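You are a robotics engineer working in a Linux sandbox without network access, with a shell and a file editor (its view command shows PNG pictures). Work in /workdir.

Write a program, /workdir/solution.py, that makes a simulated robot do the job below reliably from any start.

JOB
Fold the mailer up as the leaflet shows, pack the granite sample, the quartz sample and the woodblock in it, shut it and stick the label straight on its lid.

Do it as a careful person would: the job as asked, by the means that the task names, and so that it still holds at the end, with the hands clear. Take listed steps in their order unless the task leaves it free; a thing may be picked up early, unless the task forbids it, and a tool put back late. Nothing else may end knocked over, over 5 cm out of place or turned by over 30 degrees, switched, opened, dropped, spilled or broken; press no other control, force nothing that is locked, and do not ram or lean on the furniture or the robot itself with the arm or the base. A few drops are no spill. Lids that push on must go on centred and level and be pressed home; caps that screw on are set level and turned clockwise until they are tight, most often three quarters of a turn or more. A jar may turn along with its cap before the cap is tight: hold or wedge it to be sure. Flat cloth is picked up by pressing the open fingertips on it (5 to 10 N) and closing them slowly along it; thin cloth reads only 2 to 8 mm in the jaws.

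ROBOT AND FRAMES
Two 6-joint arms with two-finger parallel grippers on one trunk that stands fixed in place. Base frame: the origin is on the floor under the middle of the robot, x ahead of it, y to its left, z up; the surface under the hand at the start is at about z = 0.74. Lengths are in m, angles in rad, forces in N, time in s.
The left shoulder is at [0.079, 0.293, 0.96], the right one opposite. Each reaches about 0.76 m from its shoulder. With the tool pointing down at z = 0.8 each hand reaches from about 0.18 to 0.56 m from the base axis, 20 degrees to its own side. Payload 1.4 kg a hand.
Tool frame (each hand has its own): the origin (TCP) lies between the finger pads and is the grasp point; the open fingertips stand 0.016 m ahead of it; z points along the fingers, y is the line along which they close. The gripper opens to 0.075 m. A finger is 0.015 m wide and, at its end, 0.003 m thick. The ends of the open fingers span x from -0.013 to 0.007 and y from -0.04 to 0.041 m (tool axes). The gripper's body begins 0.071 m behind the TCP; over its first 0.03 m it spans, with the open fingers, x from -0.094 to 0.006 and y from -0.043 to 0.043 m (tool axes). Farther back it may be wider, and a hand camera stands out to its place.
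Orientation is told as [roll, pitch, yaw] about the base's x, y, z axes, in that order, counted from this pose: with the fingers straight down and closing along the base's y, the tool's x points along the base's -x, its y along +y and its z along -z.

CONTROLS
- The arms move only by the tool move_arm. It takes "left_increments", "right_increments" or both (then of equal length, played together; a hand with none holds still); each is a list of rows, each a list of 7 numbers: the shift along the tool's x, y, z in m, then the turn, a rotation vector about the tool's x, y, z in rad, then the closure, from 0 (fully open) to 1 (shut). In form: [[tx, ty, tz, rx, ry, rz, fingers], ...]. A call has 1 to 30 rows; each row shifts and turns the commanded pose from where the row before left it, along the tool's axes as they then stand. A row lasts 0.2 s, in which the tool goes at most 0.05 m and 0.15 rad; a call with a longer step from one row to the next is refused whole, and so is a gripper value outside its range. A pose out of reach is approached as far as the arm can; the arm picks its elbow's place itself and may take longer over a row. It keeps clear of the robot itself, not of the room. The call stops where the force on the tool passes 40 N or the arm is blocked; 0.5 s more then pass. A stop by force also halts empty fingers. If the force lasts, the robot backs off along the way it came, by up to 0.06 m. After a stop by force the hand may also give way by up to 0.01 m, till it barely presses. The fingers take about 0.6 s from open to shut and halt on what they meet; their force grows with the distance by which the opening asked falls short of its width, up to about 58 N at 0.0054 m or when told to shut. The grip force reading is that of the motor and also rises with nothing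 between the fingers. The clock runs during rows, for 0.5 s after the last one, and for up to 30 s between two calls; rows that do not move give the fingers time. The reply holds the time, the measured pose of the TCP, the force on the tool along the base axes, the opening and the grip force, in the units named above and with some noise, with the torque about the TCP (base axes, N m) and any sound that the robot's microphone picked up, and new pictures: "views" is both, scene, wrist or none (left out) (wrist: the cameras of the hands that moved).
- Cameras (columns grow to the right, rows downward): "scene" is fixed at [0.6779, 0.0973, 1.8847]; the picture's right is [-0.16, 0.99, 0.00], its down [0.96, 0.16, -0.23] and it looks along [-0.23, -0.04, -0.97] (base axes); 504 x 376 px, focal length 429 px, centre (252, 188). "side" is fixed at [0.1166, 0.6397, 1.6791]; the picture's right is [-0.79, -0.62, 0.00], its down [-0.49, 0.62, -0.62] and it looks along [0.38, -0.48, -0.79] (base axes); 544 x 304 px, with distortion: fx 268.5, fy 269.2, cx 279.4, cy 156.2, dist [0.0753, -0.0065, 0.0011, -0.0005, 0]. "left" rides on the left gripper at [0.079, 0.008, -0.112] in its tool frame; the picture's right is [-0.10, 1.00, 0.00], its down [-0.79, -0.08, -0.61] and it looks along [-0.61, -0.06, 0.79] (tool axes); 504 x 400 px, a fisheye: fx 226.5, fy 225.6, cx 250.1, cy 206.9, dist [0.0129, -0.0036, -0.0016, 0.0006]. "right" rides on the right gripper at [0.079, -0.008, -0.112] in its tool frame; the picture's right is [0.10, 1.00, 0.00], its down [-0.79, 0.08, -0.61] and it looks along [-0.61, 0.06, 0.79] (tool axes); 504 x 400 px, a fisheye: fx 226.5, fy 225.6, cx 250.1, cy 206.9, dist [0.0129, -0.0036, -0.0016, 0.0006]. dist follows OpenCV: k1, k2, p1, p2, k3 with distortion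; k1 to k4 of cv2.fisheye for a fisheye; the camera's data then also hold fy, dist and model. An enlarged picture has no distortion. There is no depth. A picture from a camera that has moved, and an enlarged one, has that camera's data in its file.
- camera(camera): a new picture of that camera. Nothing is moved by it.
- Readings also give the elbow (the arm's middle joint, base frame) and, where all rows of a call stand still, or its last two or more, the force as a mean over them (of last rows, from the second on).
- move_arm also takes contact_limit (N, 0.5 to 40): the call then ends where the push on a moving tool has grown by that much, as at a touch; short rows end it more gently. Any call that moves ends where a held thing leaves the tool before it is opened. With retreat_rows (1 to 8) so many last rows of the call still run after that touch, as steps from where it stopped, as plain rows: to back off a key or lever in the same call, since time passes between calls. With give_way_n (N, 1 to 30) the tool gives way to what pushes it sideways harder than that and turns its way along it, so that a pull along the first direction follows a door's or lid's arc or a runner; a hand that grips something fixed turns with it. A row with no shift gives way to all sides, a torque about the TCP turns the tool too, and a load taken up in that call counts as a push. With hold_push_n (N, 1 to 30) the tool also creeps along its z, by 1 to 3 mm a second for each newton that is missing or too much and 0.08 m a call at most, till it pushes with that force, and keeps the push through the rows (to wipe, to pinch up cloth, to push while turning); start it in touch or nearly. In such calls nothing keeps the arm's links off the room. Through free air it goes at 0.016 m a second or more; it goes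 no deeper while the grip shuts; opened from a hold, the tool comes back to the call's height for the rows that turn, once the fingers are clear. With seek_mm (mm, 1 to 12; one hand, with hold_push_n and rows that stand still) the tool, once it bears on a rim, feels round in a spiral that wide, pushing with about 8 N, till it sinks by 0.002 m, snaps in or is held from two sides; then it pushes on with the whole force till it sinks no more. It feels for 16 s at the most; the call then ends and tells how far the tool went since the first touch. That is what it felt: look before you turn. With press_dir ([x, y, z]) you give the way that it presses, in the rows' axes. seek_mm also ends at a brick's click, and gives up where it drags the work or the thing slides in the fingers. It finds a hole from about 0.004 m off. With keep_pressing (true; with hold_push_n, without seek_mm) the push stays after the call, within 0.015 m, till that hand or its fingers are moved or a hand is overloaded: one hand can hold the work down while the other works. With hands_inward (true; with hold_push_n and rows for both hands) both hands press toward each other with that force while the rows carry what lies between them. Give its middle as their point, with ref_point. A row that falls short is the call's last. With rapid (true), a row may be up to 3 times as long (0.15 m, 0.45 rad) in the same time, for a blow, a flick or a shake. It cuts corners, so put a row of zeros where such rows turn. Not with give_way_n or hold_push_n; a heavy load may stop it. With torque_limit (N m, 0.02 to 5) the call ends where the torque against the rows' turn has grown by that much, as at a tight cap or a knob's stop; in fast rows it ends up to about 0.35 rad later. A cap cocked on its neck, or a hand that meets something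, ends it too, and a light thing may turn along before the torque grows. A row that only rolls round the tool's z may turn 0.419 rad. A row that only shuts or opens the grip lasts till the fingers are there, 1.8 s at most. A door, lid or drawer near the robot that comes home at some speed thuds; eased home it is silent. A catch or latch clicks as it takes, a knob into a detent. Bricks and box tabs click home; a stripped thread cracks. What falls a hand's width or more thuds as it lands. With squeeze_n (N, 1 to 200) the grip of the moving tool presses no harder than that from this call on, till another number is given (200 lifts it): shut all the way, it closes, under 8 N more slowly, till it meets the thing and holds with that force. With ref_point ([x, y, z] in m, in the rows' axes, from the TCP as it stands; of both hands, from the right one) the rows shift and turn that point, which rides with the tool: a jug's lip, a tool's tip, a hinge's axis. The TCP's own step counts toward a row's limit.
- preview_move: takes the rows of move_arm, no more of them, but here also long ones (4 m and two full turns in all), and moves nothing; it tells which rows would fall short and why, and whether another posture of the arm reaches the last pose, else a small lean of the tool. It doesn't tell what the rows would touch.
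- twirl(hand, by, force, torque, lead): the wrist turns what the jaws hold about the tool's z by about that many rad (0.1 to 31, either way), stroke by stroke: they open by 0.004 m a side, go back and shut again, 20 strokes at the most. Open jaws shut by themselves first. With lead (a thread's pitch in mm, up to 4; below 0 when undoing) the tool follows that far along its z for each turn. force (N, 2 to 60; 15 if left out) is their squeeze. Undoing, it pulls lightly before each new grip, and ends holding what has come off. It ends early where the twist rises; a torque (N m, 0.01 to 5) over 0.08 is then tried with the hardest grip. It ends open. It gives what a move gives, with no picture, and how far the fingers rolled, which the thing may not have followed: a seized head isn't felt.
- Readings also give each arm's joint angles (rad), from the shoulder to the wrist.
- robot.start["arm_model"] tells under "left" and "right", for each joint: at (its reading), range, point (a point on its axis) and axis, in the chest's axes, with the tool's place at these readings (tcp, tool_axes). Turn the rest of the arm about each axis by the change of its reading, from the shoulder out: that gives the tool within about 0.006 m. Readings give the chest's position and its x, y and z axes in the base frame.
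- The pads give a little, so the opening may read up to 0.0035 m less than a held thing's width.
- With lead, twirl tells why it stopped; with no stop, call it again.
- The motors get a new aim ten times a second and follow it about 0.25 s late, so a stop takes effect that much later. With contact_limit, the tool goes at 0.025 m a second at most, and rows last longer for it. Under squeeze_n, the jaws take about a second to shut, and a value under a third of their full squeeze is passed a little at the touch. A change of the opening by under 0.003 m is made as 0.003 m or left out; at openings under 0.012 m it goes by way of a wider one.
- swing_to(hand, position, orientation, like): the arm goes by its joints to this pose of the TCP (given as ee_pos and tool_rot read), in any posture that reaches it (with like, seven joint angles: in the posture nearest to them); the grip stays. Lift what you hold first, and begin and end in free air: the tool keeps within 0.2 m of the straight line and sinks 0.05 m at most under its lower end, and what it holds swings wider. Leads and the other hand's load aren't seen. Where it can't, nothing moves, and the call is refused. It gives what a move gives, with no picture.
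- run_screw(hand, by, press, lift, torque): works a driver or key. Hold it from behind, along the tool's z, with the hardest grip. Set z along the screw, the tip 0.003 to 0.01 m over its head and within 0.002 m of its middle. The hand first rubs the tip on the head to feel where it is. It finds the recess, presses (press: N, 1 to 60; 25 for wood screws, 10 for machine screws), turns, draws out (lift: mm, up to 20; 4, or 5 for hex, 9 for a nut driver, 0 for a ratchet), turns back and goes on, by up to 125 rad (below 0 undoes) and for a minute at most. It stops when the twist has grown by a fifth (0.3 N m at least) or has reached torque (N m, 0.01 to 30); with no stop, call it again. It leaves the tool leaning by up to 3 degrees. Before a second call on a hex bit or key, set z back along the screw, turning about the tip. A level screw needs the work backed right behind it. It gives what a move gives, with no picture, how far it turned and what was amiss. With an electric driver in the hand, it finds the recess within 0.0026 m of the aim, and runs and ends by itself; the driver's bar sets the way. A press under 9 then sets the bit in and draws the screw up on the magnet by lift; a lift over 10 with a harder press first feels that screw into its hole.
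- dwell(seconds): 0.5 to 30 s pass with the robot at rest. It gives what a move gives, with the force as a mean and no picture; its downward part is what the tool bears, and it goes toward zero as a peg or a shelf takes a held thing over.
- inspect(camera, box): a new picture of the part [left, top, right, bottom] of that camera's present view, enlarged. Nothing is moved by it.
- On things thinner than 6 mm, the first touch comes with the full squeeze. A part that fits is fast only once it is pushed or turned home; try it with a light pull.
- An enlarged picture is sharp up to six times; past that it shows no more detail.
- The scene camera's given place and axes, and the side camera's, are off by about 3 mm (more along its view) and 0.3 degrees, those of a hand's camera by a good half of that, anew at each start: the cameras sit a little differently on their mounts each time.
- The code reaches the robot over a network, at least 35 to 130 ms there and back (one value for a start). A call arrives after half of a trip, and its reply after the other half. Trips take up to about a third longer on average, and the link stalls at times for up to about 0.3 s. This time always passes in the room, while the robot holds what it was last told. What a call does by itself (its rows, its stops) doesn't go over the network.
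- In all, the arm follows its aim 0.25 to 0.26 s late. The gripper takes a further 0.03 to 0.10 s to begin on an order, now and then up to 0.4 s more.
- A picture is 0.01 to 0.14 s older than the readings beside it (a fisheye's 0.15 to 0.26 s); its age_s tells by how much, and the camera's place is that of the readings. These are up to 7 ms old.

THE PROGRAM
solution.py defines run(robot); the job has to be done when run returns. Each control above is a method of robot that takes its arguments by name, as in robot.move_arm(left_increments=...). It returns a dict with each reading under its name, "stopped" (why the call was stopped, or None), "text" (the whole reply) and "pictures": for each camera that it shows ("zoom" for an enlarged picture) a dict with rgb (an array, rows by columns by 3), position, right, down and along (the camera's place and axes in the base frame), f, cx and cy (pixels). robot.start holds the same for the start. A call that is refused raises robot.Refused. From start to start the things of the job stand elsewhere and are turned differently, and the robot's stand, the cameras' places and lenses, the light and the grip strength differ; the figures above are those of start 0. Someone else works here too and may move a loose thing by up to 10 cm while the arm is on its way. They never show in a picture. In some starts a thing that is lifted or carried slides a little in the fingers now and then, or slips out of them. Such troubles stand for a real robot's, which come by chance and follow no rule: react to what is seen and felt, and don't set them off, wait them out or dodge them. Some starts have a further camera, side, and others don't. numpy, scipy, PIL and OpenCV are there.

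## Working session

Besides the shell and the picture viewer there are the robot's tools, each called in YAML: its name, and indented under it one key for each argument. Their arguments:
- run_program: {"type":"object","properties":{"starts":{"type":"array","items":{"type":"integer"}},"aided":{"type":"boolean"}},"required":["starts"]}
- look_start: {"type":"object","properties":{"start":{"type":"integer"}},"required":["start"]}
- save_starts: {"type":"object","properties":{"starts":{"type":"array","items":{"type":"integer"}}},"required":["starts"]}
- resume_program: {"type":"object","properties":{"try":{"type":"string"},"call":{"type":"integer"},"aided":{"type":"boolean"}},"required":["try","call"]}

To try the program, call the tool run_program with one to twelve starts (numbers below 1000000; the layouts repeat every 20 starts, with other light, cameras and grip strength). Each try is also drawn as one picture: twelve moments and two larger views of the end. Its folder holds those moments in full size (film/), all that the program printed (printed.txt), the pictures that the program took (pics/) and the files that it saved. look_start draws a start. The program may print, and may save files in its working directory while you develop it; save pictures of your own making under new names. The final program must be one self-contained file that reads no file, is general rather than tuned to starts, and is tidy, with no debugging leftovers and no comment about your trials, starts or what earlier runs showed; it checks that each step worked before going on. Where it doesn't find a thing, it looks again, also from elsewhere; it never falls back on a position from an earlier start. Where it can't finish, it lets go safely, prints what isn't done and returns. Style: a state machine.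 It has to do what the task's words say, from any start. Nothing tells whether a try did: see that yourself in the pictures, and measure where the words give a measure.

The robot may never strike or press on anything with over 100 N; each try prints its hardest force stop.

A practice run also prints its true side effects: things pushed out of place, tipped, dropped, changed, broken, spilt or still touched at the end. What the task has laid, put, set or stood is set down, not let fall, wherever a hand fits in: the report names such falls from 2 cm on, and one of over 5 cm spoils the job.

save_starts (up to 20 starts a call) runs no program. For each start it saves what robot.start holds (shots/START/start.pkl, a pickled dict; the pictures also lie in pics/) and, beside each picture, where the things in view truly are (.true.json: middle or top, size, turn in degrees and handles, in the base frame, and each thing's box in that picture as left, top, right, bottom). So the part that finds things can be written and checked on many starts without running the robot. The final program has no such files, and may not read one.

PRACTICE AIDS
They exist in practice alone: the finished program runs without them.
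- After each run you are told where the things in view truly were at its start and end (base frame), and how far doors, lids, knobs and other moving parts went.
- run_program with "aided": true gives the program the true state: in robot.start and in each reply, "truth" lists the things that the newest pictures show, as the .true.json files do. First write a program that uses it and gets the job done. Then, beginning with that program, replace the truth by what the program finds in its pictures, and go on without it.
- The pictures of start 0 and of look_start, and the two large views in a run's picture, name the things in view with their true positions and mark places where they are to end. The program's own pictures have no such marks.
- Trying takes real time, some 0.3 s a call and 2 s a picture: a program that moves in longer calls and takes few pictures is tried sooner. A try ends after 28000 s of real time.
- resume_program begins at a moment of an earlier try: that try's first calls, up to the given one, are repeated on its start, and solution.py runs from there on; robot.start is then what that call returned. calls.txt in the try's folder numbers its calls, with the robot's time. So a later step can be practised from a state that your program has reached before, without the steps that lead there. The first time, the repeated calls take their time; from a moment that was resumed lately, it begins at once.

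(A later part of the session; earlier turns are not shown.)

run_program:
  starts: [40,42,43,49,51]
  aided: true

```text
start 40: the program ran to its end; ended at 551 s after 324 calls; force stops 1, the hardest at 40 N; side effects: none; picture: runs/060_start40/film.png
truly, at the start (base frame, m): mailer middle [0.404, 0.047, 0.741], turned -116.0 degrees; granite sample middle [0.302, 0.351, 0.749], turned 43.0 degrees; mailer inside top [0.407, 0.045, 0.743], turned -116.0 degrees; quartz sample middle [0.417, 0.337, 0.749], turned 120.0 degrees; woodblock middle [0.51, -0.247, 0.749], turned -13.0 degrees; label middle [0.694, -0.269, 0.815], turned -117.0 degrees; mailer front wall middle [0.323, 0.086, 0.741], turned to 0.0 degrees (shut 90.0, open 0.0); mailer left front ear middle [0.379, 0.199, 0.741], turned to -0.0 degrees (shut 90.0, open 0.0); mailer left outer wall middle [0.463, 0.168, 0.741], turned to -0.0 degrees (shut 90.0, open 0.0); mailer right front ear middle [0.268, -0.027, 0.741], turned to -0.0 degrees (shut 90.0, open 0.0); mailer left wall top middle [0.478, 0.199, 0.741], turned to 0.0 degrees (shut 90.0, open 0.0); mailer left inner wall middle [0.493, 0.23, 0.741], turned to 0.0 degrees (shut 90.0, open 0.0); mailer right outer wall middle [0.344, -0.075, 0.741], turned to -0.0 degrees (shut 90.0, open 0.0); mailer back wall middle [0.485, 0.007, 0.741], turned to -0.0 degrees (shut 90.0, open 0.0); mailer right inner wall middle [0.314, -0.137, 0.741], turned to 0.0 degrees (shut 90.0, open 0.0); mailer left back ear middle [0.539, 0.121, 0.741], turned to 0.0 degrees (shut 90.0, open 0.0)
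truly, at the end (base frame, m): mailer middle [0.207, 0.49, 0.792], turned -89.0 degrees; granite sample middle [0.302, 0.351, 0.749], turned 43.0 degrees; mailer inside top [0.211, 0.49, 0.79], turned -89.0 degrees; quartz sample middle [0.428, 0.348, 0.749], turned 120.0 degrees; woodblock middle [0.51, -0.247, 0.749], turned -13.0 degrees; label middle [0.694, -0.269, 0.815], turned -117.0 degrees; mailer front wall middle [0.183, 0.496, 0.859], turned to 79.2 degrees (shut 90.0, open 0.0); mailer right front ear middle [0.206, 0.39, 0.853], turned to 78.8 degrees (shut 90.0, open 0.0); mailer right outer wall middle [0.224, 0.364, 0.817], turned to 39.3 degrees (shut 90.0, open 0.0); mailer right wall top middle [0.241, 0.34, 0.835], turned to 22.7 degrees (shut 90.0, open 0.0); mailer right inner wall middle [0.262, 0.327, 0.858], turned to 0.5 degrees (shut 90.0, open 0.0); mailer left front ear middle [0.202, 0.597, 0.835], turned to 82.6 degrees (shut 90.0, open 0.0); mailer right back ear middle [0.28, 0.386, 0.786], turned to 79.6 degrees (shut 90.0, open 0.0); mailer left inner wall middle [0.254, 0.611, 0.831], turned to 58.0 degrees (shut 90.0, open 0.0); mailer back wall middle [0.28, 0.488, 0.751], turned to 46.7 degrees (shut 90.0, open 0.0); mailer left outer wall middle [0.222, 0.615, 0.798], turned to 49.5 degrees (shut 90.0, open 0.0)
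truly, parts that move: mailer front wall turns from 90 (shut) to 0 (open) degrees: 0 at the start, -0.1 to 144.6 on the way, 79.2 at the end; mailer left front ear turns from 90 (shut) to 0 (open) degrees: -0 at the start, -9.6 to 156.5 on the way, 82.6 at the end; mailer left outer wall turns from 90 (shut) to 0 (open) degrees: -0 at the start, -0 to 91.4 on the way, 49.5 at the end; mailer right front ear turns from 90 (shut) to 0 (open) degrees: -0 at the start, -22.9 to 147.8 on the way, 78.8 at the end; mailer left wall top turns from 90 (shut) to 0 (open) degrees: 0 at the start, 0 to 93.1 on the way, 44 at the end; mailer left inner wall turns from 90 (shut) to 0 (open) degrees: 0 at the start, -1.6 to 108.6 on the way, 58 at the end; mailer right outer wall turns from 90 (shut) to 0 (open) degrees: -0 at the start, -3.9 to 84.8 on the way, 39.3 at the end; mailer back wall turns from 90 (shut) to 0 (open) degrees: -0 at the start, -0 to 90.2 on the way, 46.7 at the end
first_side: a move was stopped on its way
letting go: the mailer is not to be made out
letting go: the mailer is not to be made out
letting go: the mailer is not to be made out
back_wall: the mailer is not to be made out
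letting go: the mailer is not to be made out
letting go: the mailer is not to be made out
letting go: the mailer is not to be made out
back_wall: the mailer is not to be made out
letting go: the mailer is not to be made out
letting go: the mailer is not to be made out
letting go: the mailer is not to be made out
back_wall: the mailer is not to be made out
letting go: the mailer is not to be made out
letting go: the mailer is not to be made out
letting go: the mailer is not to be made out
Not done: the job stops at the step back_wall.

start 42: the program ran to its end; ended at 900 s after 524 calls; force stops 2, the hardest at 40 N; side effects: none; picture: runs/060_start42/film.png
truly, at the start (base frame, m): mailer middle [0.415, 0.061, 0.741], turned -70.0 degrees; granite sample middle [0.54, 0.474, 0.749], turned 45.0 degrees; mailer inside top [0.418, 0.063, 0.743], turned -70.0 degrees; quartz sample middle [0.612, 0.324, 0.749], turned 15.0 degrees; woodblock middle [0.342, -0.261, 0.749], turned -23.0 degrees; label middle [0.596, -0.253, 0.815], turned -88.0 degrees; mailer right front ear middle [0.373, -0.088, 0.741], turned to -0.0 degrees (shut 90.0, open 0.0); mailer front wall middle [0.33, 0.031, 0.741], turned to 0.0 degrees (shut 90.0, open 0.0); mailer right outer wall middle [0.46, -0.066, 0.741], turned to -0.0 degrees (shut 90.0, open 0.0); mailer right wall top middle [0.472, -0.099, 0.741], turned to 0.0 degrees (shut 90.0, open 0.0); mailer right inner wall middle [0.484, -0.131, 0.741], turned to 0.0 degrees (shut 90.0, open 0.0); mailer right back ear middle [0.541, -0.027, 0.741], turned to 0.0 degrees (shut 90.0, open 0.0); mailer left front ear middle [0.288, 0.15, 0.741], turned to -0.0 degrees (shut 90.0, open 0.0); mailer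 back wall middle [0.5, 0.092, 0.741], turned to -0.0 degrees (shut 90.0, open 0.0); mailer left outer wall middle [0.369, 0.188, 0.741], turned to -0.0 degrees (shut 90.0, open 0.0); mailer left inner wall middle [0.345, 0.253, 0.741], turned to 0.0 degrees (shut 90.0, open 0.0)
truly, at the end (base frame, m): mailer middle [0.386, 0.028, 0.741], turned -92.0 degrees; granite sample middle [0.387, 0.08, 0.752], turned 93.0 degrees; mailer inside top [0.39, 0.028, 0.743], turned -92.0 degrees; quartz sample middle [0.388, 0.03, 0.752], turned 87.0 degrees; woodblock middle [0.385, -0.022, 0.752], turned -97.0 degrees; label middle [0.596, -0.253, 0.815], turned -88.0 degrees; mailer left front ear middle [0.356, 0.129, 0.772], turned to 89.5 degrees (shut 90.0, open 0.0); mailer left wall top middle [0.389, 0.128, 0.804], turned to 93.1 degrees (shut 90.0, open 0.0); mailer left lid wing middle [0.414, 0.116, 0.858], turned to 99.3 degrees (shut 90.0, open 0.0); mailer left outer wall middle [0.389, 0.132, 0.773], turned to 89.6 degrees (shut 90.0, open 0.0); mailer left inner wall middle [0.389, 0.125, 0.773], turned to 86.3 degrees (shut 90.0, open 0.0); mailer left back ear middle [0.421, 0.127, 0.771], turned to 89.5 degrees (shut 90.0, open 0.0); mailer right lid wing middle [0.43, -0.089, 0.862], turned to 1.2 degrees (shut 90.0, open 0.0); mailer right wall top middle [0.383, -0.072, 0.804], turned to 93.1 degrees (shut 90.0, open 0.0); mailer right front ear middle [0.35, -0.071, 0.772], turned to 89.5 degrees (shut 90.0, open 0.0)
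truly, parts that move: mailer right front ear turns from 90 (shut) to 0 (open) degrees: -0 at the start, -27.9 to 154.4 on the way, 89.5 at the end; mailer front wall turns from 90 (shut) to 0 (open) degrees: 0 at the start, 0 to 146.9 on the way, 89.6 at the end; mailer right outer wall turns from 90 (shut) to 0 (open) degrees: -0 at the start, -2.4 to 90.4 on the way, 89.6 at the end; mailer right wall top turns from 90 (shut) to 0 (open) degrees: 0 at the start, 0 to 99.3 on the way, 93.1 at the end; mailer right inner wall turns from 90 (shut) to 0 (open) degrees: 0 at the start, -0.3 to 105.6 on the way, 86.2 at the end; mailer right back ear turns from 90 (shut) to 0 (open) degrees: 0 at the start, 0 to 162.6 on the way, 89.5 at the end; mailer left front ear turns from 90 (shut) to 0 (open) degrees: -0 at the start, -13 to 154.9 on the way, 89.5 at the end; mailer back wall turns from 90 (shut) to 0 (open) degrees: -0 at the start, -0 to 91.2 on the way, 91.2 at the end
front_wall: a move was stopped on its way
front_wall: a move was stopped on its way
wings: the mailer is not to be made out
tuck: the mailer is not to be made out
letting go: the mailer is not to be made out
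letting go: the mailer is not to be made out
letting go: the mailer is not to be made out
tuck: the mailer is not to be made out
letting go: the mailer is not to be made out
letting go: the mailer is not to be made out
letting go: the mailer is not to be made out
tuck: the mailer is not to be made out
letting go: the mailer is not to be made out
letting go: the mailer is not to be made out
letting go: the mailer is not to be made out
Not done: the job stops at the step tuck.

start 43: the program ran to its end; ended at 487 s after 286 calls; force stops 1, the hardest at 40 N; side effects: none; picture: runs/060_start43/film.png
truly, at the start (base frame, m): mailer middle [0.454, -0.037, 0.741], turned -106.0 degrees; granite sample middle [0.538, 0.384, 0.749], turned -96.0 degrees; mailer inside top [0.458, -0.038, 0.743], turned -106.0 degrees; quartz sample middle [0.627, 0.218, 0.749], turned 64.0 degrees; woodblock middle [0.433, -0.449, 0.749], turned -84.0 degrees; label middle [0.567, -0.387, 0.815], turned -88.0 degrees; mailer right front ear middle [0.334, -0.133, 0.741], turned to -0.0 degrees (shut 90.0, open 0.0); mailer right wall top middle [0.407, -0.2, 0.741], turned to 0.0 degrees (shut 90.0, open 0.0); mailer right inner wall middle [0.398, -0.233, 0.741], turned to 0.0 degrees (shut 90.0, open 0.0); mailer right outer wall middle [0.417, -0.167, 0.741], turned to -0.0 degrees (shut 90.0, open 0.0); mailer right back ear middle [0.505, -0.183, 0.741], turned to 0.0 degrees (shut 90.0, open 0.0); mailer front wall middle [0.368, -0.012, 0.741], turned to 0.0 degrees (shut 90.0, open 0.0); mailer back wall middle [0.541, -0.062, 0.741], turned to -0.0 degrees (shut 90.0, open 0.0); mailer right lid wing middle [0.595, -0.198, 0.741], turned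 to 0.0 degrees (shut 90.0, open 0.0); mailer lid middle [0.627, -0.087, 0.741], turned to -0.0 degrees (shut 90.0, open 0.0); mailer left front ear middle [0.404, 0.109, 0.741], turned to -0.0 degrees (shut 90.0, open 0.0)
truly, at the end (base frame, m): mailer middle [0.404, 0.054, 0.741], turned -87.0 degrees; granite sample middle [0.538, 0.384, 0.749], turned -96.0 degrees; mailer inside top [0.408, 0.054, 0.743], turned -87.0 degrees; quartz sample middle [0.613, 0.236, 0.749], turned 64.0 degrees; woodblock middle [0.433, -0.449, 0.749], turned -84.0 degrees; label middle [0.567, -0.387, 0.815], turned -88.0 degrees; mailer left front ear middle [0.366, 0.152, 0.772], turned to 89.5 degrees (shut 90.0, open 0.0); mailer left wall top middle [0.399, 0.154, 0.805], turned to 87.4 degrees (shut 90.0, open 0.0); mailer left lid wing middle [0.458, 0.172, 0.863], turned to 0.0 degrees (shut 90.0, open 0.0); mailer left outer wall middle [0.399, 0.157, 0.773], turned to 89.6 degrees (shut 90.0, open 0.0); mailer left inner wall middle [0.399, 0.15, 0.774], turned to 91.9 degrees (shut 90.0, open 0.0); mailer left back ear middle [0.432, 0.155, 0.772], turned to 89.5 degrees (shut 90.0, open 0.0); label feeder middle [0.61, -0.385, 0.777], turned -88.0 degrees
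truly, parts that move: mailer right front ear turns from 90 (shut) to 0 (open) degrees: -0 at the start, -13.6 to 154.4 on the way, 89.5 at the end; mailer right wall top turns from 90 (shut) to 0 (open) degrees: 0 at the start, 0 to 97.6 on the way, 93.8 at the end; mailer right inner wall turns from 90 (shut) to 0 (open) degrees: 0 at the start, -0.6 to 104.5 on the way, 85.6 at the end; mailer right outer wall turns from 90 (shut) to 0 (open) degrees: -0 at the start, -0 to 90.4 on the way, 89.6 at the end; mailer right back ear turns from 90 (shut) to 0 (open) degrees: 0 at the start, 0 to 161.3 on the way, 89.5 at the end; mailer front wall turns from 90 (shut) to 0 (open) degrees: 0 at the start, 0 to 141.4 on the way, 89.4 at the end; mailer back wall turns from 90 (shut) to 0 (open) degrees: -0 at the start, -0 to 90.7 on the way, 89.4 at the end; mailer right lid wing turns from 90 (shut) to 0 (open) degrees: 0 at the start, 0 to 0 on the way, 0 at the end
second_side: a move was stopped on its way
second_side: the right side's tabs do not click home
second_side: the right side's tabs do not click home
Not done: the job stops at the step second_side.

start 49: the program ran to its end; ended at 721 s after 425 calls; force stops 0; side effects: none; picture: runs/060_start49/film.png
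truly, at the start (base frame, m): mailer middle [0.451, 0.098, 0.741], turned -47.0 degrees; granite sample middle [0.338, 0.438, 0.749], turned -150.0 degrees; mailer inside top [0.454, 0.101, 0.743], turned -47.0 degrees; quartz sample middle [0.46, 0.427, 0.749], turned 153.0 degrees; woodblock middle [0.455, -0.282, 0.749], turned 39.0 degrees; label middle [0.532, -0.187, 0.815], turned -95.0 degrees; mailer left outer wall middle [0.36, 0.197, 0.741], turned to -0.0 degrees (shut 90.0, open 0.0); mailer left wall top middle [0.336, 0.223, 0.741], turned to 0.0 degrees (shut 90.0, open 0.0); mailer left inner wall middle [0.313, 0.248, 0.741], turned to 0.0 degrees (shut 90.0, open 0.0); mailer left front ear middle [0.3, 0.13, 0.741], turned to -0.0 degrees (shut 90.0, open 0.0); mailer left back ear middle [0.431, 0.251, 0.741], turned to 0.0 degrees (shut 90.0, open 0.0); mailer front wall middle [0.385, 0.037, 0.741], turned to 0.0 degrees (shut 90.0, open 0.0); mailer right front ear middle [0.472, -0.055, 0.741], turned to -0.0 degrees (shut 90.0, open 0.0); mailer back wall middle [0.518, 0.159, 0.741], turned to -0.0 degrees (shut 90.0, open 0.0); mailer left lid wing middle [0.505, 0.305, 0.741], turned to 0.0 degrees (shut 90.0, open 0.0); mailer right outer wall middle [0.543, -0.001, 0.741], turned to -0.0 degrees (shut 90.0, open 0.0)
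truly, at the end (base frame, m): mailer middle [0.385, -0.021, 0.742], turned -70.0 degrees; granite sample middle [0.387, -0.012, 0.752], turned -72.0 degrees; mailer inside top [0.388, -0.02, 0.743], turned -70.0 degrees; quartz sample middle [0.378, 0.04, 0.752], turned 112.0 degrees; woodblock middle [0.402, -0.062, 0.752], turned 105.0 degrees; label middle [0.532, -0.187, 0.815], turned -95.0 degrees; mailer left lid wing middle [0.386, 0.102, 0.861], turned to 6.7 degrees (shut 90.0, open 0.0); mailer right wall top middle [0.419, -0.115, 0.804], turned to 95.0 degrees (shut 90.0, open 0.0); mailer right outer wall middle [0.42, -0.118, 0.773], turned to 89.6 degrees (shut 90.0, open 0.0); mailer left wall top middle [0.35, 0.073, 0.804], turned to 92.0 degrees (shut 90.0, open 0.0); mailer right lid wing middle [0.468, -0.113, 0.862], turned to -1.0 degrees (shut 90.0, open 0.0); mailer right inner wall middle [0.418, -0.112, 0.773], turned to 84.9 degrees (shut 90.0, open 0.0); mailer left outer wall middle [0.349, 0.076, 0.773], turned to 89.6 degrees (shut 90.0, open 0.0); mailer left back ear middle [0.38, 0.084, 0.771], turned to 89.5 degrees (shut 90.0, open 0.0); mailer left front ear middle [0.319, 0.062, 0.772], turned to 89.5 degrees (shut 90.0, open 0.0)
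truly, parts that move: mailer left outer wall turns from 90 (shut) to 0 (open) degrees: -0 at the start, -0.1 to 90.4 on the way, 89.6 at the end; mailer left wall top turns from 90 (shut) to 0 (open) degrees: 0 at the start, 0 to 93.9 on the way, 92 at the end; mailer left inner wall turns from 90 (shut) to 0 (open) degrees: 0 at the start, -0.8 to 98.1 on the way, 87.3 at the end; mailer left front ear turns from 90 (shut) to 0 (open) degrees: -0 at the start, -12.4 to 152.7 on the way, 89.5 at the end; mailer left back ear turns from 90 (shut) to 0 (open) degrees: 0 at the start, 0 to 160.8 on the way, 89.5 at the end; mailer front wall turns from 90 (shut) to 0 (open) degrees: 0 at the start, -0.1 to 146.2 on the way, 89.6 at the end; mailer right front ear turns from 90 (shut) to 0 (open) degrees: -0 at the start, -27.5 to 155.3 on the way, 89.5 at the end; mailer back wall turns from 90 (shut) to 0 (open) degrees: -0 at the start, -0 to 91.1 on the way, 91 at the end
wings: the mailer is not to be made out
wings: the mailer is not to be made out
wings: the mailer is not to be made out
Not done: the job stops at the step wings.

start 51: the program ran to its end; ended at 595 s after 356 calls; force stops 3, the hardest at 40 N; side effects: none; picture: runs/060_start51/film.png
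truly, at the start (base frame, m): mailer middle [0.448, 0.02, 0.741], turned -151.0 degrees; granite sample middle [0.585, 0.385, 0.749], turned 67.0 degrees; mailer inside top [0.45, 0.016, 0.743], turned -151.0 degrees; quartz sample middle [0.432, 0.405, 0.749], turned -141.0 degrees; woodblock middle [0.369, -0.315, 0.749], turned 72.0 degrees; label middle [0.478, -0.414, 0.815], turned -81.0 degrees; mailer right inner wall middle [0.269, -0.079, 0.741], turned to 0.0 degrees (shut 90.0, open 0.0); mailer right wall top middle [0.299, -0.062, 0.741], turned to -0.0 degrees (shut 90.0, open 0.0); mailer right outer wall middle [0.33, -0.045, 0.741], turned to -0.0 degrees (shut 90.0, open 0.0); mailer right back ear middle [0.38, -0.119, 0.741], turned to 0.0 degrees (shut 90.0, open 0.0); mailer right front ear middle [0.294, 0.037, 0.741], turned to -0.0 degrees (shut 90.0, open 0.0); mailer front wall middle [0.405, 0.099, 0.741], turned to 0.0 degrees (shut 90.0, open 0.0); mailer right lid wing middle [0.434, -0.194, 0.741], turned to 0.0 degrees (shut 90.0, open 0.0); mailer left front ear middle [0.516, 0.159, 0.741], turned to -0.0 degrees (shut 90.0, open 0.0); mailer back wall middle [0.492, -0.06, 0.741], turned to -0.0 degrees (shut 90.0, open 0.0); mailer lid middle [0.534, -0.138, 0.741], turned to -0.0 degrees (shut 90.0, open 0.0)
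truly, at the end (base frame, m): mailer middle [0.419, 0.141, 0.741], turned -49.0 degrees; granite sample middle [0.585, 0.385, 0.749], turned 67.0 degrees; mailer inside top [0.422, 0.143, 0.743], turned -49.0 degrees; quartz sample middle [0.432, 0.405, 0.749], turned -141.0 degrees; woodblock middle [0.369, -0.315, 0.749], turned 72.0 degrees; label middle [0.478, -0.414, 0.815], turned -81.0 degrees; mailer left lid wing middle [0.389, 0.268, 0.863], turned to 0.6 degrees (shut 90.0, open 0.0); mailer left wall top middle [0.353, 0.216, 0.805], turned to 88.5 degrees (shut 90.0, open 0.0); mailer left back ear middle [0.378, 0.238, 0.772], turned to 89.5 degrees (shut 90.0, open 0.0); mailer left outer wall middle [0.35, 0.219, 0.773], turned to 89.5 degrees (shut 90.0, open 0.0); mailer left inner wall middle [0.355, 0.213, 0.774], turned to 90.9 degrees (shut 90.0, open 0.0); mailer left front ear middle [0.327, 0.194, 0.773], turned to 89.5 degrees (shut 90.0, open 0.0); label feeder middle [0.52, -0.408, 0.777], turned -81.0 degrees; mailer tuck flap middle [0.466, 0.183, 0.947], turned to -0.0 degrees (shut 90.0, open 0.0); mailer lid middle [0.465, 0.181, 0.862], turned to -0.5 degrees (shut 90.0, open 0.0); mailer back wall middle [0.463, 0.18, 0.773], turned to 89.2 degrees (shut 90.0, open 0.0)
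truly, parts that move: mailer right inner wall turns from 90 (shut) to 0 (open) degrees: 0 at the start, -0.4 to 13.8 on the way, 1.1 at the end; mailer right wall top turns from 90 (shut) to 0 (open) degrees: -0 at the start, -0 to 62.4 on the way, 23.4 at the end; mailer right outer wall turns from 90 (shut) to 0 (open) degrees: -0 at the start, -2.1 to 86.9 on the way, 34.4 at the end; mailer right back ear turns from 90 (shut) to 0 (open) degrees: 0 at the start, 0 to 164 on the way, 85.6 at the end; mailer right front ear turns from 90 (shut) to 0 (open) degrees: -0 at the start, -23.3 to 151.3 on the way, 81.6 at the end; mailer front wall turns from 90 (shut) to 0 (open) degrees: 0 at the start, 0 to 144.7 on the way, 87.7 at the end; mailer right lid wing turns from 90 (shut) to 0 (open) degrees: 0 at the start, -1.5 to 0.1 on the way, -1.5 at the end; mailer left front ear turns from 90 (shut) to 0 (open) degrees: -0 at the start, -9.8 to 155.2 on the way, 89.5 at the end
front_wall: a move was stopped on its way
front_wall: a move was stopped on its way
first_side: a move was stopped on its way
back_wall: the mailer is not to be made out
letting go: the mailer is not to be made out
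back_wall: the mailer is not to be made out
letting go: the mailer is not to be made out
back_wall: the mailer is not to be made out
Not done: the job stops at the step back_wall.
```

```bash
cd /workdir && wc -l src/*.py && cat tools/sec.sh && ls runs | tail -8
```

```text
   111 src/a_kin.py
    55 src/b_cam.py
   132 src/c_model.py
   150 src/d_track.py
   150 src/d_u_things.py
   356 src/e_rig.py
   142 src/g_work.py
   322 src/g_x_arrange.py
   323 src/h_fold.py
    72 src/i_pack.py
   102 src/j_lid.py
   122 src/k_label.py
    50 src/l_run.py
  2087 total
#!/bin/bash
# sec.sh RUN_startS STATE [lines]: log from the first visit of STATE on
awk "/^== $2/{p=1} p" /workdir/runs/$1/log.txt | grep -v "stops so far" | sed 's/pose err//; s/tilt 0$//; s/(the readings.*//; s/; the commanded.*//; s/ w0.0\/4[0-9]//g; s/  */ /g; s/\[ /[/g; s/rfe 0\/[0-9]* //' | cut -c1-${4:-210} | head -${3:-30}
058_start49
058_start51
059_start42
060_start40
060_start42
060_start43
060_start49
060_start51
```

```bash
cd /workdir && cat src/e_rig.py src/g_work.py
```

```text
TIP = 0.016
OPEN = 0.075
STIFFNESS = np.array([88.0, 78.0, 82.0, 10.5, 10.2, 10.5])
FLEX = np.array([0.0026, 0.0007, 0.0013, 0.007, 0.008, 0.0126])
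FRICTION = np.radians([0.15, 0.4, 0.45, 0.35, 0.2, 0.15])
NO_PUSH = np.zeros(3)


class Trouble(Exception):
    """A step could not be carried out as planned."""


def cross_matrix(v):
    return np.cross(np.eye(3), v)


def hand_skin():
    """Points on the hand (tool frame, fingers shut), and which finger's opening moves each of them."""
    points = [(x, side * y, h, side) for h, back, thick in ((0, 5, 2), (12, 16, 5), (30, 33, 9), (52, 54, 19), (68, 94, 26))
              for x in np.linspace(-back, 7, 2 + back // 18) for y in (0, thick) for side in (-1, 1)]
    points += [(x, y, h, 0) for x in np.linspace(-96, 7, 6) for y in np.linspace(-43, 43, 5) for h in (80, 105)]
    points += [(30 * c - 44, 30 * s, h, 0) for c, s in map(cos_sin, range(0, 360, 45)) for h in (125, 145, 165)]
    points += [(*(18 * unit(way) + (86, 0, 137)), 0) for way in itertools.product((-1, 0, 1), repeat=3) if any(way)]
    points += [(x, 0, 137, 0) for x in (10, 30, 50)]
    points = np.array(points, float)
    return np.c_[points[:, :2] * MM, TIP - points[:, 2] * MM], points[:, 3]


SKIN, SKIN_FINGER = hand_skin()
TRUNK = Box((0, 0, 0), (0.328, 0.8, 0.083), 0.785)


def skin_at(p, R, gap):
    return p + (SKIN + np.outer(SKIN_FINGER, EY) * gap / 2) @ R.T


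class Arm:
    """One arm: how it truly stands for its readings, and what to command for a wanted pose and push.

    An aim is a dict: `at`, the place of the fingertips (of one of them with `pad` = +-1); `tool`, the tool's axes;
    `gap`, the opening; `push`, the force that the tips are to exert."""

    def __init__(self, hand, reading):
        self.hand = hand
        self.home = solve_arm(hand, np.array([0.38, 0.3 * SIDE[hand], 0.85]), DOWN)
        self.set_errors(np.zeros(15))
        self.reading, self.aim = reading, {"pad": 0, "push": NO_PUSH, "gap": reading[hand + "_width"]}
        self.let_be()
        (p, R), camera = self.commanded, Picture(reading["pictures"][hand])
        self.camera = R.T @ (camera.position - p), camera.axes @ R

    def set_errors(self, errors):
        """The joints' offsets, the camera's shift and turn on its mount, and the tool's shift at the home pose."""
        self.offsets, self.mount = errors[:6], errors[6:12]
        self.shift = errors[12:] + chain(self.hand, self.home)[2] - chain(self.hand, self.home + self.offsets)[2]

    def let_be(self):
        """Takes the present pose as the commanded one, as the robot does after a stop."""
        self.commanded, self.in_step = self.read_pose, False
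        self.aim = {**self.aim, "at": self.tip, "tool": self.pose[1], "push": NO_PUSH}
        self.drag = np.zeros(6)

    @property
    def read_pose(self):
        return np.array(self.reading[self.hand + "_ee_pos"]), from_rpy(self.reading[self.hand + "_tool_rot"])

    @property
    def angles(self):
        """The joint readings; the tool's pose tells them more steadily, except near a straight elbow."""
        read, q = np.delete(np.array(self.reading[self.hand + "_joint angles"]), 2), solve_arm(self.hand, *self.read_pose)
        return q if np.abs(q - read).max() < 0.03 else read

    @property
    def width(self):
        return self.reading[self.hand + "_width"]

    @property
    def squeeze(self):
        return self.reading[self.hand + "_finger_force"]

    @property
    def push(self):
        return -np.array(self.reading.get(self.hand + "_mean force", self.reading[self.hand + "_wrist_force"]))

    @property
    def true_angles(self):
        points, axes, p, _ = chain(self.hand, self.angles)
        load = self.push if np.any(self.aim["push"]) else NO_PUSH
        return self.angles + self.offsets - FLEX * (np.cross(axes, p - points) @ load)

    @property
    def pose(self):
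        _, _, p, R = chain(self.hand, self.true_angles)
        return p + self.shift, R

    @property
    def tip(self):
        p, R = self.pose
        return p + R @ self.tip_offset(self.aim)

    @staticmethod
    def tip_offset(aim):
        return np.array([0, aim["pad"] * aim["gap"] / 2, TIP])

    def tcp(self, aim):
        return aim["at"] - aim["tool"] @ self.tip_offset(aim), aim["tool"]

    def joints(self, aim):
        p, R = self.tcp(aim)
        return solve_arm(self.hand, p - self.shift, R)

    def wanted(self, aim):
        """The joint angles to command for an aim, with the joints' offsets and their give under its push allowed for."""
        q = self.joints(aim)
        points, axes, _, _ = chain(self.hand, q)
        torque = np.cross(axes, aim["at"] - self.shift - points) @ aim.get("push", NO_PUSH)
        return q - self.offsets + torque * (1 / STIFFNESS + FLEX)

    def off_trunk(self, aim):
        """How far (m) the commanded hand stays from the robot's trunk, where the robot reckons with open fingers."""
        return TRUNK.distance(skin_at(*chain(self.hand, self.wanted(aim))[2:], OPEN)).min()

    def eased(self, aim):
        """The aim with the tool turned about its tips just so far that it stays off the joints' stops and the trunk."""
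        def room(turned):
            p, R = self.tcp(turned)
            return min(margin(self.hand, p - self.shift, R, self.offsets) - 0.04, 6 * (self.off_trunk(turned) - 0.011))

        for _ in range(40):
            if room(aim) > 0:
                break
            aim = max(({**aim, "tool": aim["tool"] @ rot(axis, turn)} for axis in np.eye(3) for turn in (-0.01, 0.01)), key=room)
        return aim

    def steps(self, way):
        """The aims of a way, one for each row. `pace` (m) and `rows` in a waypoint slow its stretch down."""
        a, out = self.aim, []
        for point in way:
            b = {key: point.get(key, a[key]) for key in a}
            a = {**a, "pad": b["pad"], "at": self.tcp(a)[0] + a["tool"] @ self.tip_offset({**a, "pad": b["pad"]})}
            b["at"] = point.get("at", a["at"])
            turn = rotvec(a["tool"].T @ b["tool"])
            if np.linalg.norm(turn) > 2:
                turn = max(turn, turn - 2 * math.pi * unit(turn), key=lambda t: margin(
                    self.hand, (self.tcp(a)[0] + self.tcp(b)[0]) / 2, a["tool"] @ from_rotvec(t / 2)))
            first, last = self.joints(a), self.joints(b)
            count = math.ceil(max(point.get("rows", 1), np.linalg.norm(b["at"] - a["at"]) / point.get("pace", 0.03),
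                                  np.linalg.norm(turn) / 0.12, np.linalg.norm(b["push"] - a["push"]) / 6,
                                  np.abs(last - first).max() / 0.14,
                                  abs(b["gap"] - a["gap"]) / 0.025) - 1e-9)
            for t in np.arange(1, count + 1) / count:
                out.append({**{key: a[key] + (b[key] - a[key]) * t for key in ("at", "gap", "push")},
                            "tool": a["tool"] @ from_rotvec(turn * t), "pad": b["pad"]})
            a = b
        return out

    def leeway(self, aim, boxes=()):
        """How far (m) the arm stays from the boxes and the trunk at this aim; ten degrees to a joint's stop count as 0.01."""
        room = margin(self.hand, *self.tcp(aim)) / 17.5
        if room <= 0:
            return room
        points, radii = self.bulk(aim)
        return min(room, self.off_trunk(aim), *((box.distance(points) - radii).min() for box in (TRUNK, *boxes)))

    def bulk(self, aim):
        """The centres and radii of balls that stand for the hand and the forearm."""
        joints = chain(self.hand, self.joints(aim))[0]
        points = np.r_[np.linspace(joints[2], joints[3], 6), joints[4:], skin_at(*self.tcp(aim), aim["gap"])]
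        return points, np.where(np.arange(len(points)) < 8, 0.045, 0)

    def commands(self, aims):
        """The poses to command for these aims, with the joints' friction allowed for."""
        out, drag = [], self.drag
        last = self.joints(self.aim)
        for aim in map(self.eased, aims):
            q = self.joints(aim)
            if q[2] < 0.1:
                raise Trouble(f"the {self.hand} hand does not reach there")
            drag = np.clip(drag + (q - last) / 0.006, -1, 1)
            wanted = self.wanted(aim) + drag * FRICTION
            out.append((chain(self.hand, np.clip(wanted, Q_LOW + 0.03, Q_HIGH - 0.03))[2:], drag, aim))
            last = q
        return out

    def place_view(self, view, q):
        """Puts a hand camera's view where it truly was at these joint readings; returns how the errors move it."""
        points, axes, p, R = chain(self.hand, q + self.offsets)
        place = p + R @ (self.camera[0] + self.mount[:3])
        view.position, view.axes = place + self.shift, self.camera[1] @ from_rotvec(self.mount[3:]).T @ R.T
        home_points, home_axes, home, _ = chain(self.hand, self.home + self.offsets)
        moves = np.cross(axes, place - points) - np.cross(home_axes, home - home_points)
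        return np.block([[moves.T, R, np.zeros((3, 3)), np.eye(3)], [axes.T, np.zeros((3, 3)), R, np.zeros((3, 3))]])


class Rig:
    """The robot's two arms and its cameras, all in the true base frame."""

    def __init__(self, robot):
        self.robot = robot
        self.arms = {hand: Arm(hand, robot.start) for hand in SIDE}
        self.scene_error = np.zeros(6)
        self.scene = None
        self.clicks = 0

    def take(self, reading):
        self.clicks += str(reading.get("heard")).count("click")
        for arm in self.arms.values():
            arm.reading = reading

    def rows_for(self, aims):
        """The robot's rows for the hands' aims: for each hand the numbers, the commanded pose, the drag and the aim."""
        rows, poses = [], {hand: self.arms[hand].commanded for hand in aims}
        for plan in zip(*(self.arms[hand].commands(a) for hand, a in aims.items())):
            plan = dict(zip(aims, plan))
            steps = {hand: (plan[hand][0][0] - p, rotvec(R.T @ plan[hand][0][1])) for hand, (p, R) in poses.items()}
            parts = 1 + int(max(max(np.linalg.norm(s) / 0.049, np.linalg.norm(t) / 0.148) for s, t in steps.values()))
            for _ in range(parts):
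                row = {}
                for hand, (shift, turn) in steps.items():
                    (p, R), (_, drag, aim) = poses[hand], plan[hand]
                    poses[hand] = p + shift / parts, R @ from_rotvec(turn / parts)
                    numbers = [*(R.T @ shift / parts), *(turn / parts), np.clip(1 - aim["gap"] / OPEN, 0, 1)]
                    row[hand] = [float(n) for n in numbers], poses[hand], drag, aim
                rows.append(row)
        return rows

    def get_in_step(self, hand):
        """Rows are steps from the robot's commanded pose, which is only roughly known after a stop; a swing sets it anew."""
        arm = self.arms[hand]
        p, R = arm.commanded
        try:
            self.take(self.robot.swing_to(hand=hand, position=p.tolist(), orientation=to_rpy(R).tolist(),
                                          like=list(arm.reading[hand + "_joint angles"])))
            arm.in_step = True
        except self.robot.Refused:
            pass

    def move(self, ways, rest=0, carrying=False, **options):
        """Plays the hands' ways together, then `rest` rows that stand still. Returns False if it was stopped.

        Card that passes out of the jaws stops the robot as a lost load does; unless `carrying`, the move goes on."""
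        for hand, arm in self.arms.items():
            if not arm.in_step and not np.any(arm.aim["push"]) and arm.aim["gap"] > arm.width - 0.001 and arm.tip[2] > TABLE + 0.085:
                self.get_in_step(hand)
        aims = {hand: self.arms[hand].steps(way) for hand, way in ways.items()}
        count = max(map(len, aims.values())) + rest
        rows = self.rows_for({hand: a + a[-1:] * (count - len(a)) for hand, a in aims.items()})
        while rows:
            size = math.ceil(len(rows) / math.ceil(len(rows) / 30))
            chunk, rows = rows[:size], rows[size:]
            try:
                reply = self.robot.move_arm(**{h + "_increments": [r[h][0] for r in chunk] for h in chunk[0]}, **options)
            except self.robot.Refused as refusal:
                raise Trouble(f"a move was refused: {refusal}")
            self.take(reply)
            if reply["stopped"]:
                self.wait(1.0)
            lost = re.search(r"row (\d+).*left the tool", reply["text"])
            if lost and not carrying:
                rows = chunk[min(int(lost[1]), len(chunk) - 1):] + rows
                for arm in self.arms.values():
                    arm.commanded, arm.in_step = arm.read_pose, False
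                rows = self.rows_for({hand: [row[hand][3] if hand in row else arm.aim for row in rows]
                                      for hand, arm in self.arms.items()})
                continue
            for hand, (_, *state) in chunk[-1].items():
                self.arms[hand].commanded, self.arms[hand].drag, self.arms[hand].aim = state
            if reply["stopped"] or "out of reach" in reply["text"]:
                for hand in SIDE if reply["stopped"] else chunk[0]:
                    self.arms[hand].let_be()
                return False
        return True

    def go(self, ways, rest=0, **options):
        """A move that has to run to its end."""
        if not self.move(ways, rest, **options):
            raise Trouble("a move was stopped on its way")

    def wait(self, seconds):
        self.take(self.robot.dwell(seconds=seconds))

    def snap(self, hand):
        """A picture of a hand's camera, taken with the arm at rest, and the joint readings that place it."""
        arm = self.arms[hand]
        for _ in range(3):
            (p, R), view = arm.read_pose, View(self.robot.camera(camera=hand)["pictures"][hand])
            if np.linalg.norm(p + R @ arm.camera[0] - view.position) < 0.004:
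                break
            self.wait(0.6)
        return view, arm.true_angles - arm.offsets

    def look(self, hand):
        view, q = self.snap(hand)
        self.arms[hand].place_view(view, q)
        return view

    def place_scene(self, view):
        view.position = view.nominal[0] + self.scene_error[:3]
        view.axes = view.nominal[1] @ from_rotvec(self.scene_error[3:]).T
        return view

    def overview(self, around=None, half=0.3):
        """A picture of the scene camera, enlarged around a place if one is given."""
        if around is None or self.scene is None:
            view = self.scene = View(self.robot.camera(camera="scene")["pictures"]["scene"])
        else:
            height, width = self.scene.red.shape
            size = half * self.scene.f[0] / np.linalg.norm(around - self.scene.position) * np.array([width / height, 1])
            middle = self.scene.project(around)
            box = np.clip(np.r_[middle - size, middle + size], 0, [width, height] * 2)
            view = View(self.robot.inspect(camera="scene", box=[int(b) for b in box])["pictures"]["zoom"])
        view.nominal = view.position, view.axes
        return self.place_scene(view)

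    def calibrate(self, shots, scene, blank):
        """Finds the arms' and the cameras' errors from pictures of the flat blank.

        Returns the blank and how many pictures the worse of the two hands has added."""
        arm_spread = np.r_[np.radians([0.7, 0.6, 0.7, 2.8, 2.2, 2.4]), [0.0016] * 3, [0.003] * 3, [0.003] * 3]
        prior = np.diag(1 / np.r_[arm_spread, arm_spread, [0.003] * 3, [0.004] * 3, 0.03, 0.03, 0.1] ** 2)
        noise = np.diag([0.0008] * 3 + [0.003] * 3) ** 2
        x, doubt, used = np.zeros(39), np.linalg.inv(prior), []
        start = np.array([*blank.p[:2], blank.yaw])
        for searches in ([(40, 28, 18, 12, 8, 5, 3), (16, 10, 6, 4, 3)], [(24, 14, 8, 5, 3), (8, 5, 3)], [(6, 4, 3, 3)]):
            knowledge, pull, used = prior.copy(), -prior @ x, []
            for hand, view, q in [("scene", scene, None)] + shots:
                H = np.zeros((6, 39))
                if hand == "scene":
                    self.place_scene(view)
                    H[:, 30:36] = np.eye(6)
                else:
                    first = 15 * list(SIDE).index(hand)
                    H[:, first:first + 15] = self.arms[hand].place_view(view, q)
                H[:3] -= cross_matrix(blank.p - view.position) @ H[3:]
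                H = -H
                H[[0, 1, 5], [36, 37, 38]] = 1
                spread = H @ doubt @ H.T + noise
                seen, told, agreeing = max((fit_mailer(view, blank, 4 * spread, reaches=r) for r in searches),
                                           key=lambda fit: fit[2])
                miss = np.r_[seen.p - blank.p, rotvec(seen.R @ blank.R.T)]
                blur = np.linalg.inv(told + np.eye(6))
                if agreeing >= 130:
                    weight = np.linalg.inv(blur + noise) / (1 + miss @ np.linalg.solve(blur + spread, miss) / 20)
                    knowledge += H.T @ weight @ H
                    pull += H.T @ weight @ miss
                    used.append(hand)
            doubt = np.linalg.inv(knowledge)
            x = x + doubt @ pull
            for arm, errors in zip(self.arms.values(), (x[:15], x[15:30])):
                arm.set_errors(errors)
            self.scene_error = x[30:36]
            blank = Mailer.lying(*(start + x[36:]))
        for arm in self.arms.values():
            arm.aim = {**arm.aim, "at": arm.tip, "tool": arm.pose[1]}
        return blank, min(used.count(hand) for hand in SIDE)


BERTHS = (-52, 0, 52)
OTHER = {"left": "right", "right": "left"}
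SHOULDER = {hand: np.array([0.06, 0.3 * s, 0.96]) for hand, s in SIDE.items()}


def misplacement(mailer, goal):
    """How far the mailer is from a pose, in units of 8 mm and 3 degrees."""
    return max(abs(wrap(goal.yaw - mailer.yaw)) / 0.05, np.linalg.norm((goal.p - mailer.p)[:2]) / 0.008)


class Flap:
    """A panel that turns about its crease, from `out` toward `up`; all in the mailer's frame (mm, degrees, N)."""

    def __init__(self, crease, out, length, up=(0, 0, 1)):
        self.crease, self.out, self.up = np.array(crease, float), np.array(out, float), np.array(up, float)
        self.length = length

    def along(self, angle):
        c, s = cos_sin(angle)
        return self.out * c + self.up * s

    def at(self, angle, radius, behind=0.0):
        return self.crease + self.along(angle) * radius - self.along(angle + 90) * behind

    def push(self, angle, inward, onward):
        return self.along(angle + 90) * onward - self.along(angle) * inward


def hand_up(pose):
    """The way from the fingertips to the wrist in the mailer's frame."""
    return -(rot(EZ, math.pi / 2) @ tool(*pose))[:, 2]


def blend(x, marks, values):
    return np.array([np.interp(x, marks, column) for column in zip(*values)])


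def sweep(first, last, step):
    return np.linspace(first, last, math.ceil(abs(last - first) / step) + 1)


def land(u, v, z=CARD, push=4.0, over=110.0, **aim):
    """The way down onto a level surface, ending with a push on it."""
    return [dict(at=(u, v, over), push=(0, 0, 0), **aim), dict(at=(u, v, z + 14)), dict(at=(u, v, z - 1), pace=4),
            dict(push=(0, 0, -push))]


class Bench:
    """Moves and looks in the mailer's own frame.

    Ways are written for the right hand as the one that acts and the left as its helper, in mm, degrees and N,
    with the tool as (heading, tilt, lean) and a heading of 0 toward the lid. For the left hand they are mirrored."""

    def __init__(self, robot):
        self.rig = Rig(robot)
        self.arms = self.rig.arms
        self.mailer = self.station = None
        self.hand = "right"
        self.in_work, self.doubtful = (), ()
        self.blocks, self.berths = [], list(BERTHS)

    def to_base(self, point):
        flip, out = np.array([-SIDE[self.hand], 1, 1]), dict(point)
        if "at" in point:
            out["at"] = self.mailer.at(*flip * point["at"])
        if "push" in point:
            out["push"] = self.mailer.R @ (flip * point["push"])
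        if "tool" in point:
            R = point["tool"] if np.ndim(point["tool"]) == 2 else tool(*point["tool"])
            mirror = np.diag([1, flip[0], 1])
            out["tool"] = self.mailer.R @ rot(EZ, math.pi / 2) @ mirror @ R @ mirror
        for key, factor in (("pad", int(flip[0])), ("gap", MM), ("pace", MM)):
            if key in point:
                out[key] = point[key] * factor
        return out

    def ways(self, act, helper):
        return {hand: [self.to_base(p) for p in way]
                for hand, way in ((self.hand, act), (OTHER[self.hand], helper)) if way}

    def work(self, act=(), helper=(), rest=0, **options):
        self.rig.go(self.ways(act, helper), rest, **options)

    def place_of(self, hand):
        """Where a hand's fingertips are, as the ways name places."""
        return (self.arms[hand].tip - self.mailer.p) @ self.mailer.R / MM * (-SIDE[self.hand], 1, 1)

    def aim_of(self, hand):
        return (self.arms[hand].aim["at"] - self.mailer.p) @ self.mailer.R / MM * (-SIDE[self.hand], 1, 1)

    def lift_off(self, hand, height=110.0):
        """The way straight up from wherever the hand is."""
        u, v, z = self.aim_of(hand)
        return [dict(push=(0, 0, 0)), dict(at=(u, v, max(z, height)))]

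    def press_on(self, hand, spot, push, pose):
        """Sets a hand's shut fingertips down on a narrow spot; what it misses from just above is made up for."""
        role, spot = "act" if hand == self.hand else "helper", np.array(spot, float)
        over = dict(at=(*spot[:2], max(self.aim_of(hand)[2], spot[2] + 15)), tool=pose, gap=0, pad=0, push=(0, 0, 0))
        self.work(**{role: [over, dict(at=spot + (0, 0, 10), pace=15)]}, rest=2)
        spot -= (self.place_of(hand) - self.aim_of(hand)) * (1, 1, 0)
        self.work(**{role: [dict(at=spot - (0, 0, 1), pace=4), dict(push=(0, 0, -push), rows=3)]}, rest=2)

    def park(self, *hands):
        """Takes hands up and back to their own sides, out of the scene camera's way."""
        ways = {}
        for hand in hands:
            at = self.arms[hand].aim["at"]
            ways[hand] = [dict(push=NO_PUSH), dict(at=np.r_[at[:2], max(at[2], 0.88)], pace=0.04),
                          dict(at=np.array([0.21, 0.46 * SIDE[hand], 0.93]), tool=tool(40 * SIDE[hand]), pad=0, pace=0.04)]
        self.rig.go(ways)

    def observe(self, hand=None, expect=None, spread=8.0):
        """Finds the mailer anew in a picture, and the angles of the panels that `expect` has guesses for, the likeliest first."""
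        view = self.rig.look(hand) if hand else self.rig.overview(self.mailer.at(0, 47, 0))
        expect = {**dict.fromkeys(self.doubtful, (0, 20, 50, 88)), **(expect or {})}
        doubt = np.diag([0.008, 0.008, 0.001, 0.003, 0.003, 0.04]) ** 2
        guesses = [dict(zip(expect, angles)) for angles in itertools.product(*map(np.atleast_1d, expect.values()))]

        def best_fit(mailer):
            fits = [fit_mailer(view, mailer.folded(angles), doubt, dict.fromkeys(expect, spread)) for angles in guesses]
            return max(((agreeing - gainsaying(view, seen) - 10 * (k > 0), seen) for k, (seen, _, agreeing) in enumerate(fits)), key=merit_of)

        agreeing, seen = best_fit(self.mailer)
        if agreeing < 150:
            found = best_fit(search_near(view, self.mailer.folded(guesses[0])))
            if found[0] > agreeing + 25:
                agreeing, seen = found
        if agreeing < 40:
            raise Trouble("the mailer is not to be made out")
        self.mailer = Mailer(seen.p, rot(EZ, seen.yaw), seen.angles)
        return agreeing

    def angle(self, part):
        """How far a panel is folded; of a pair, the one on the acting hand's side."""
        return self.mailer.angles[part if part in PANELS else f"{self.hand} {part}"]

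    def require(self, name, least):
        if self.mailer.angles[name] < least:
            raise Trouble(f"the {name} panel is folded by {self.mailer.angles[name]:.0f} degrees only")
```

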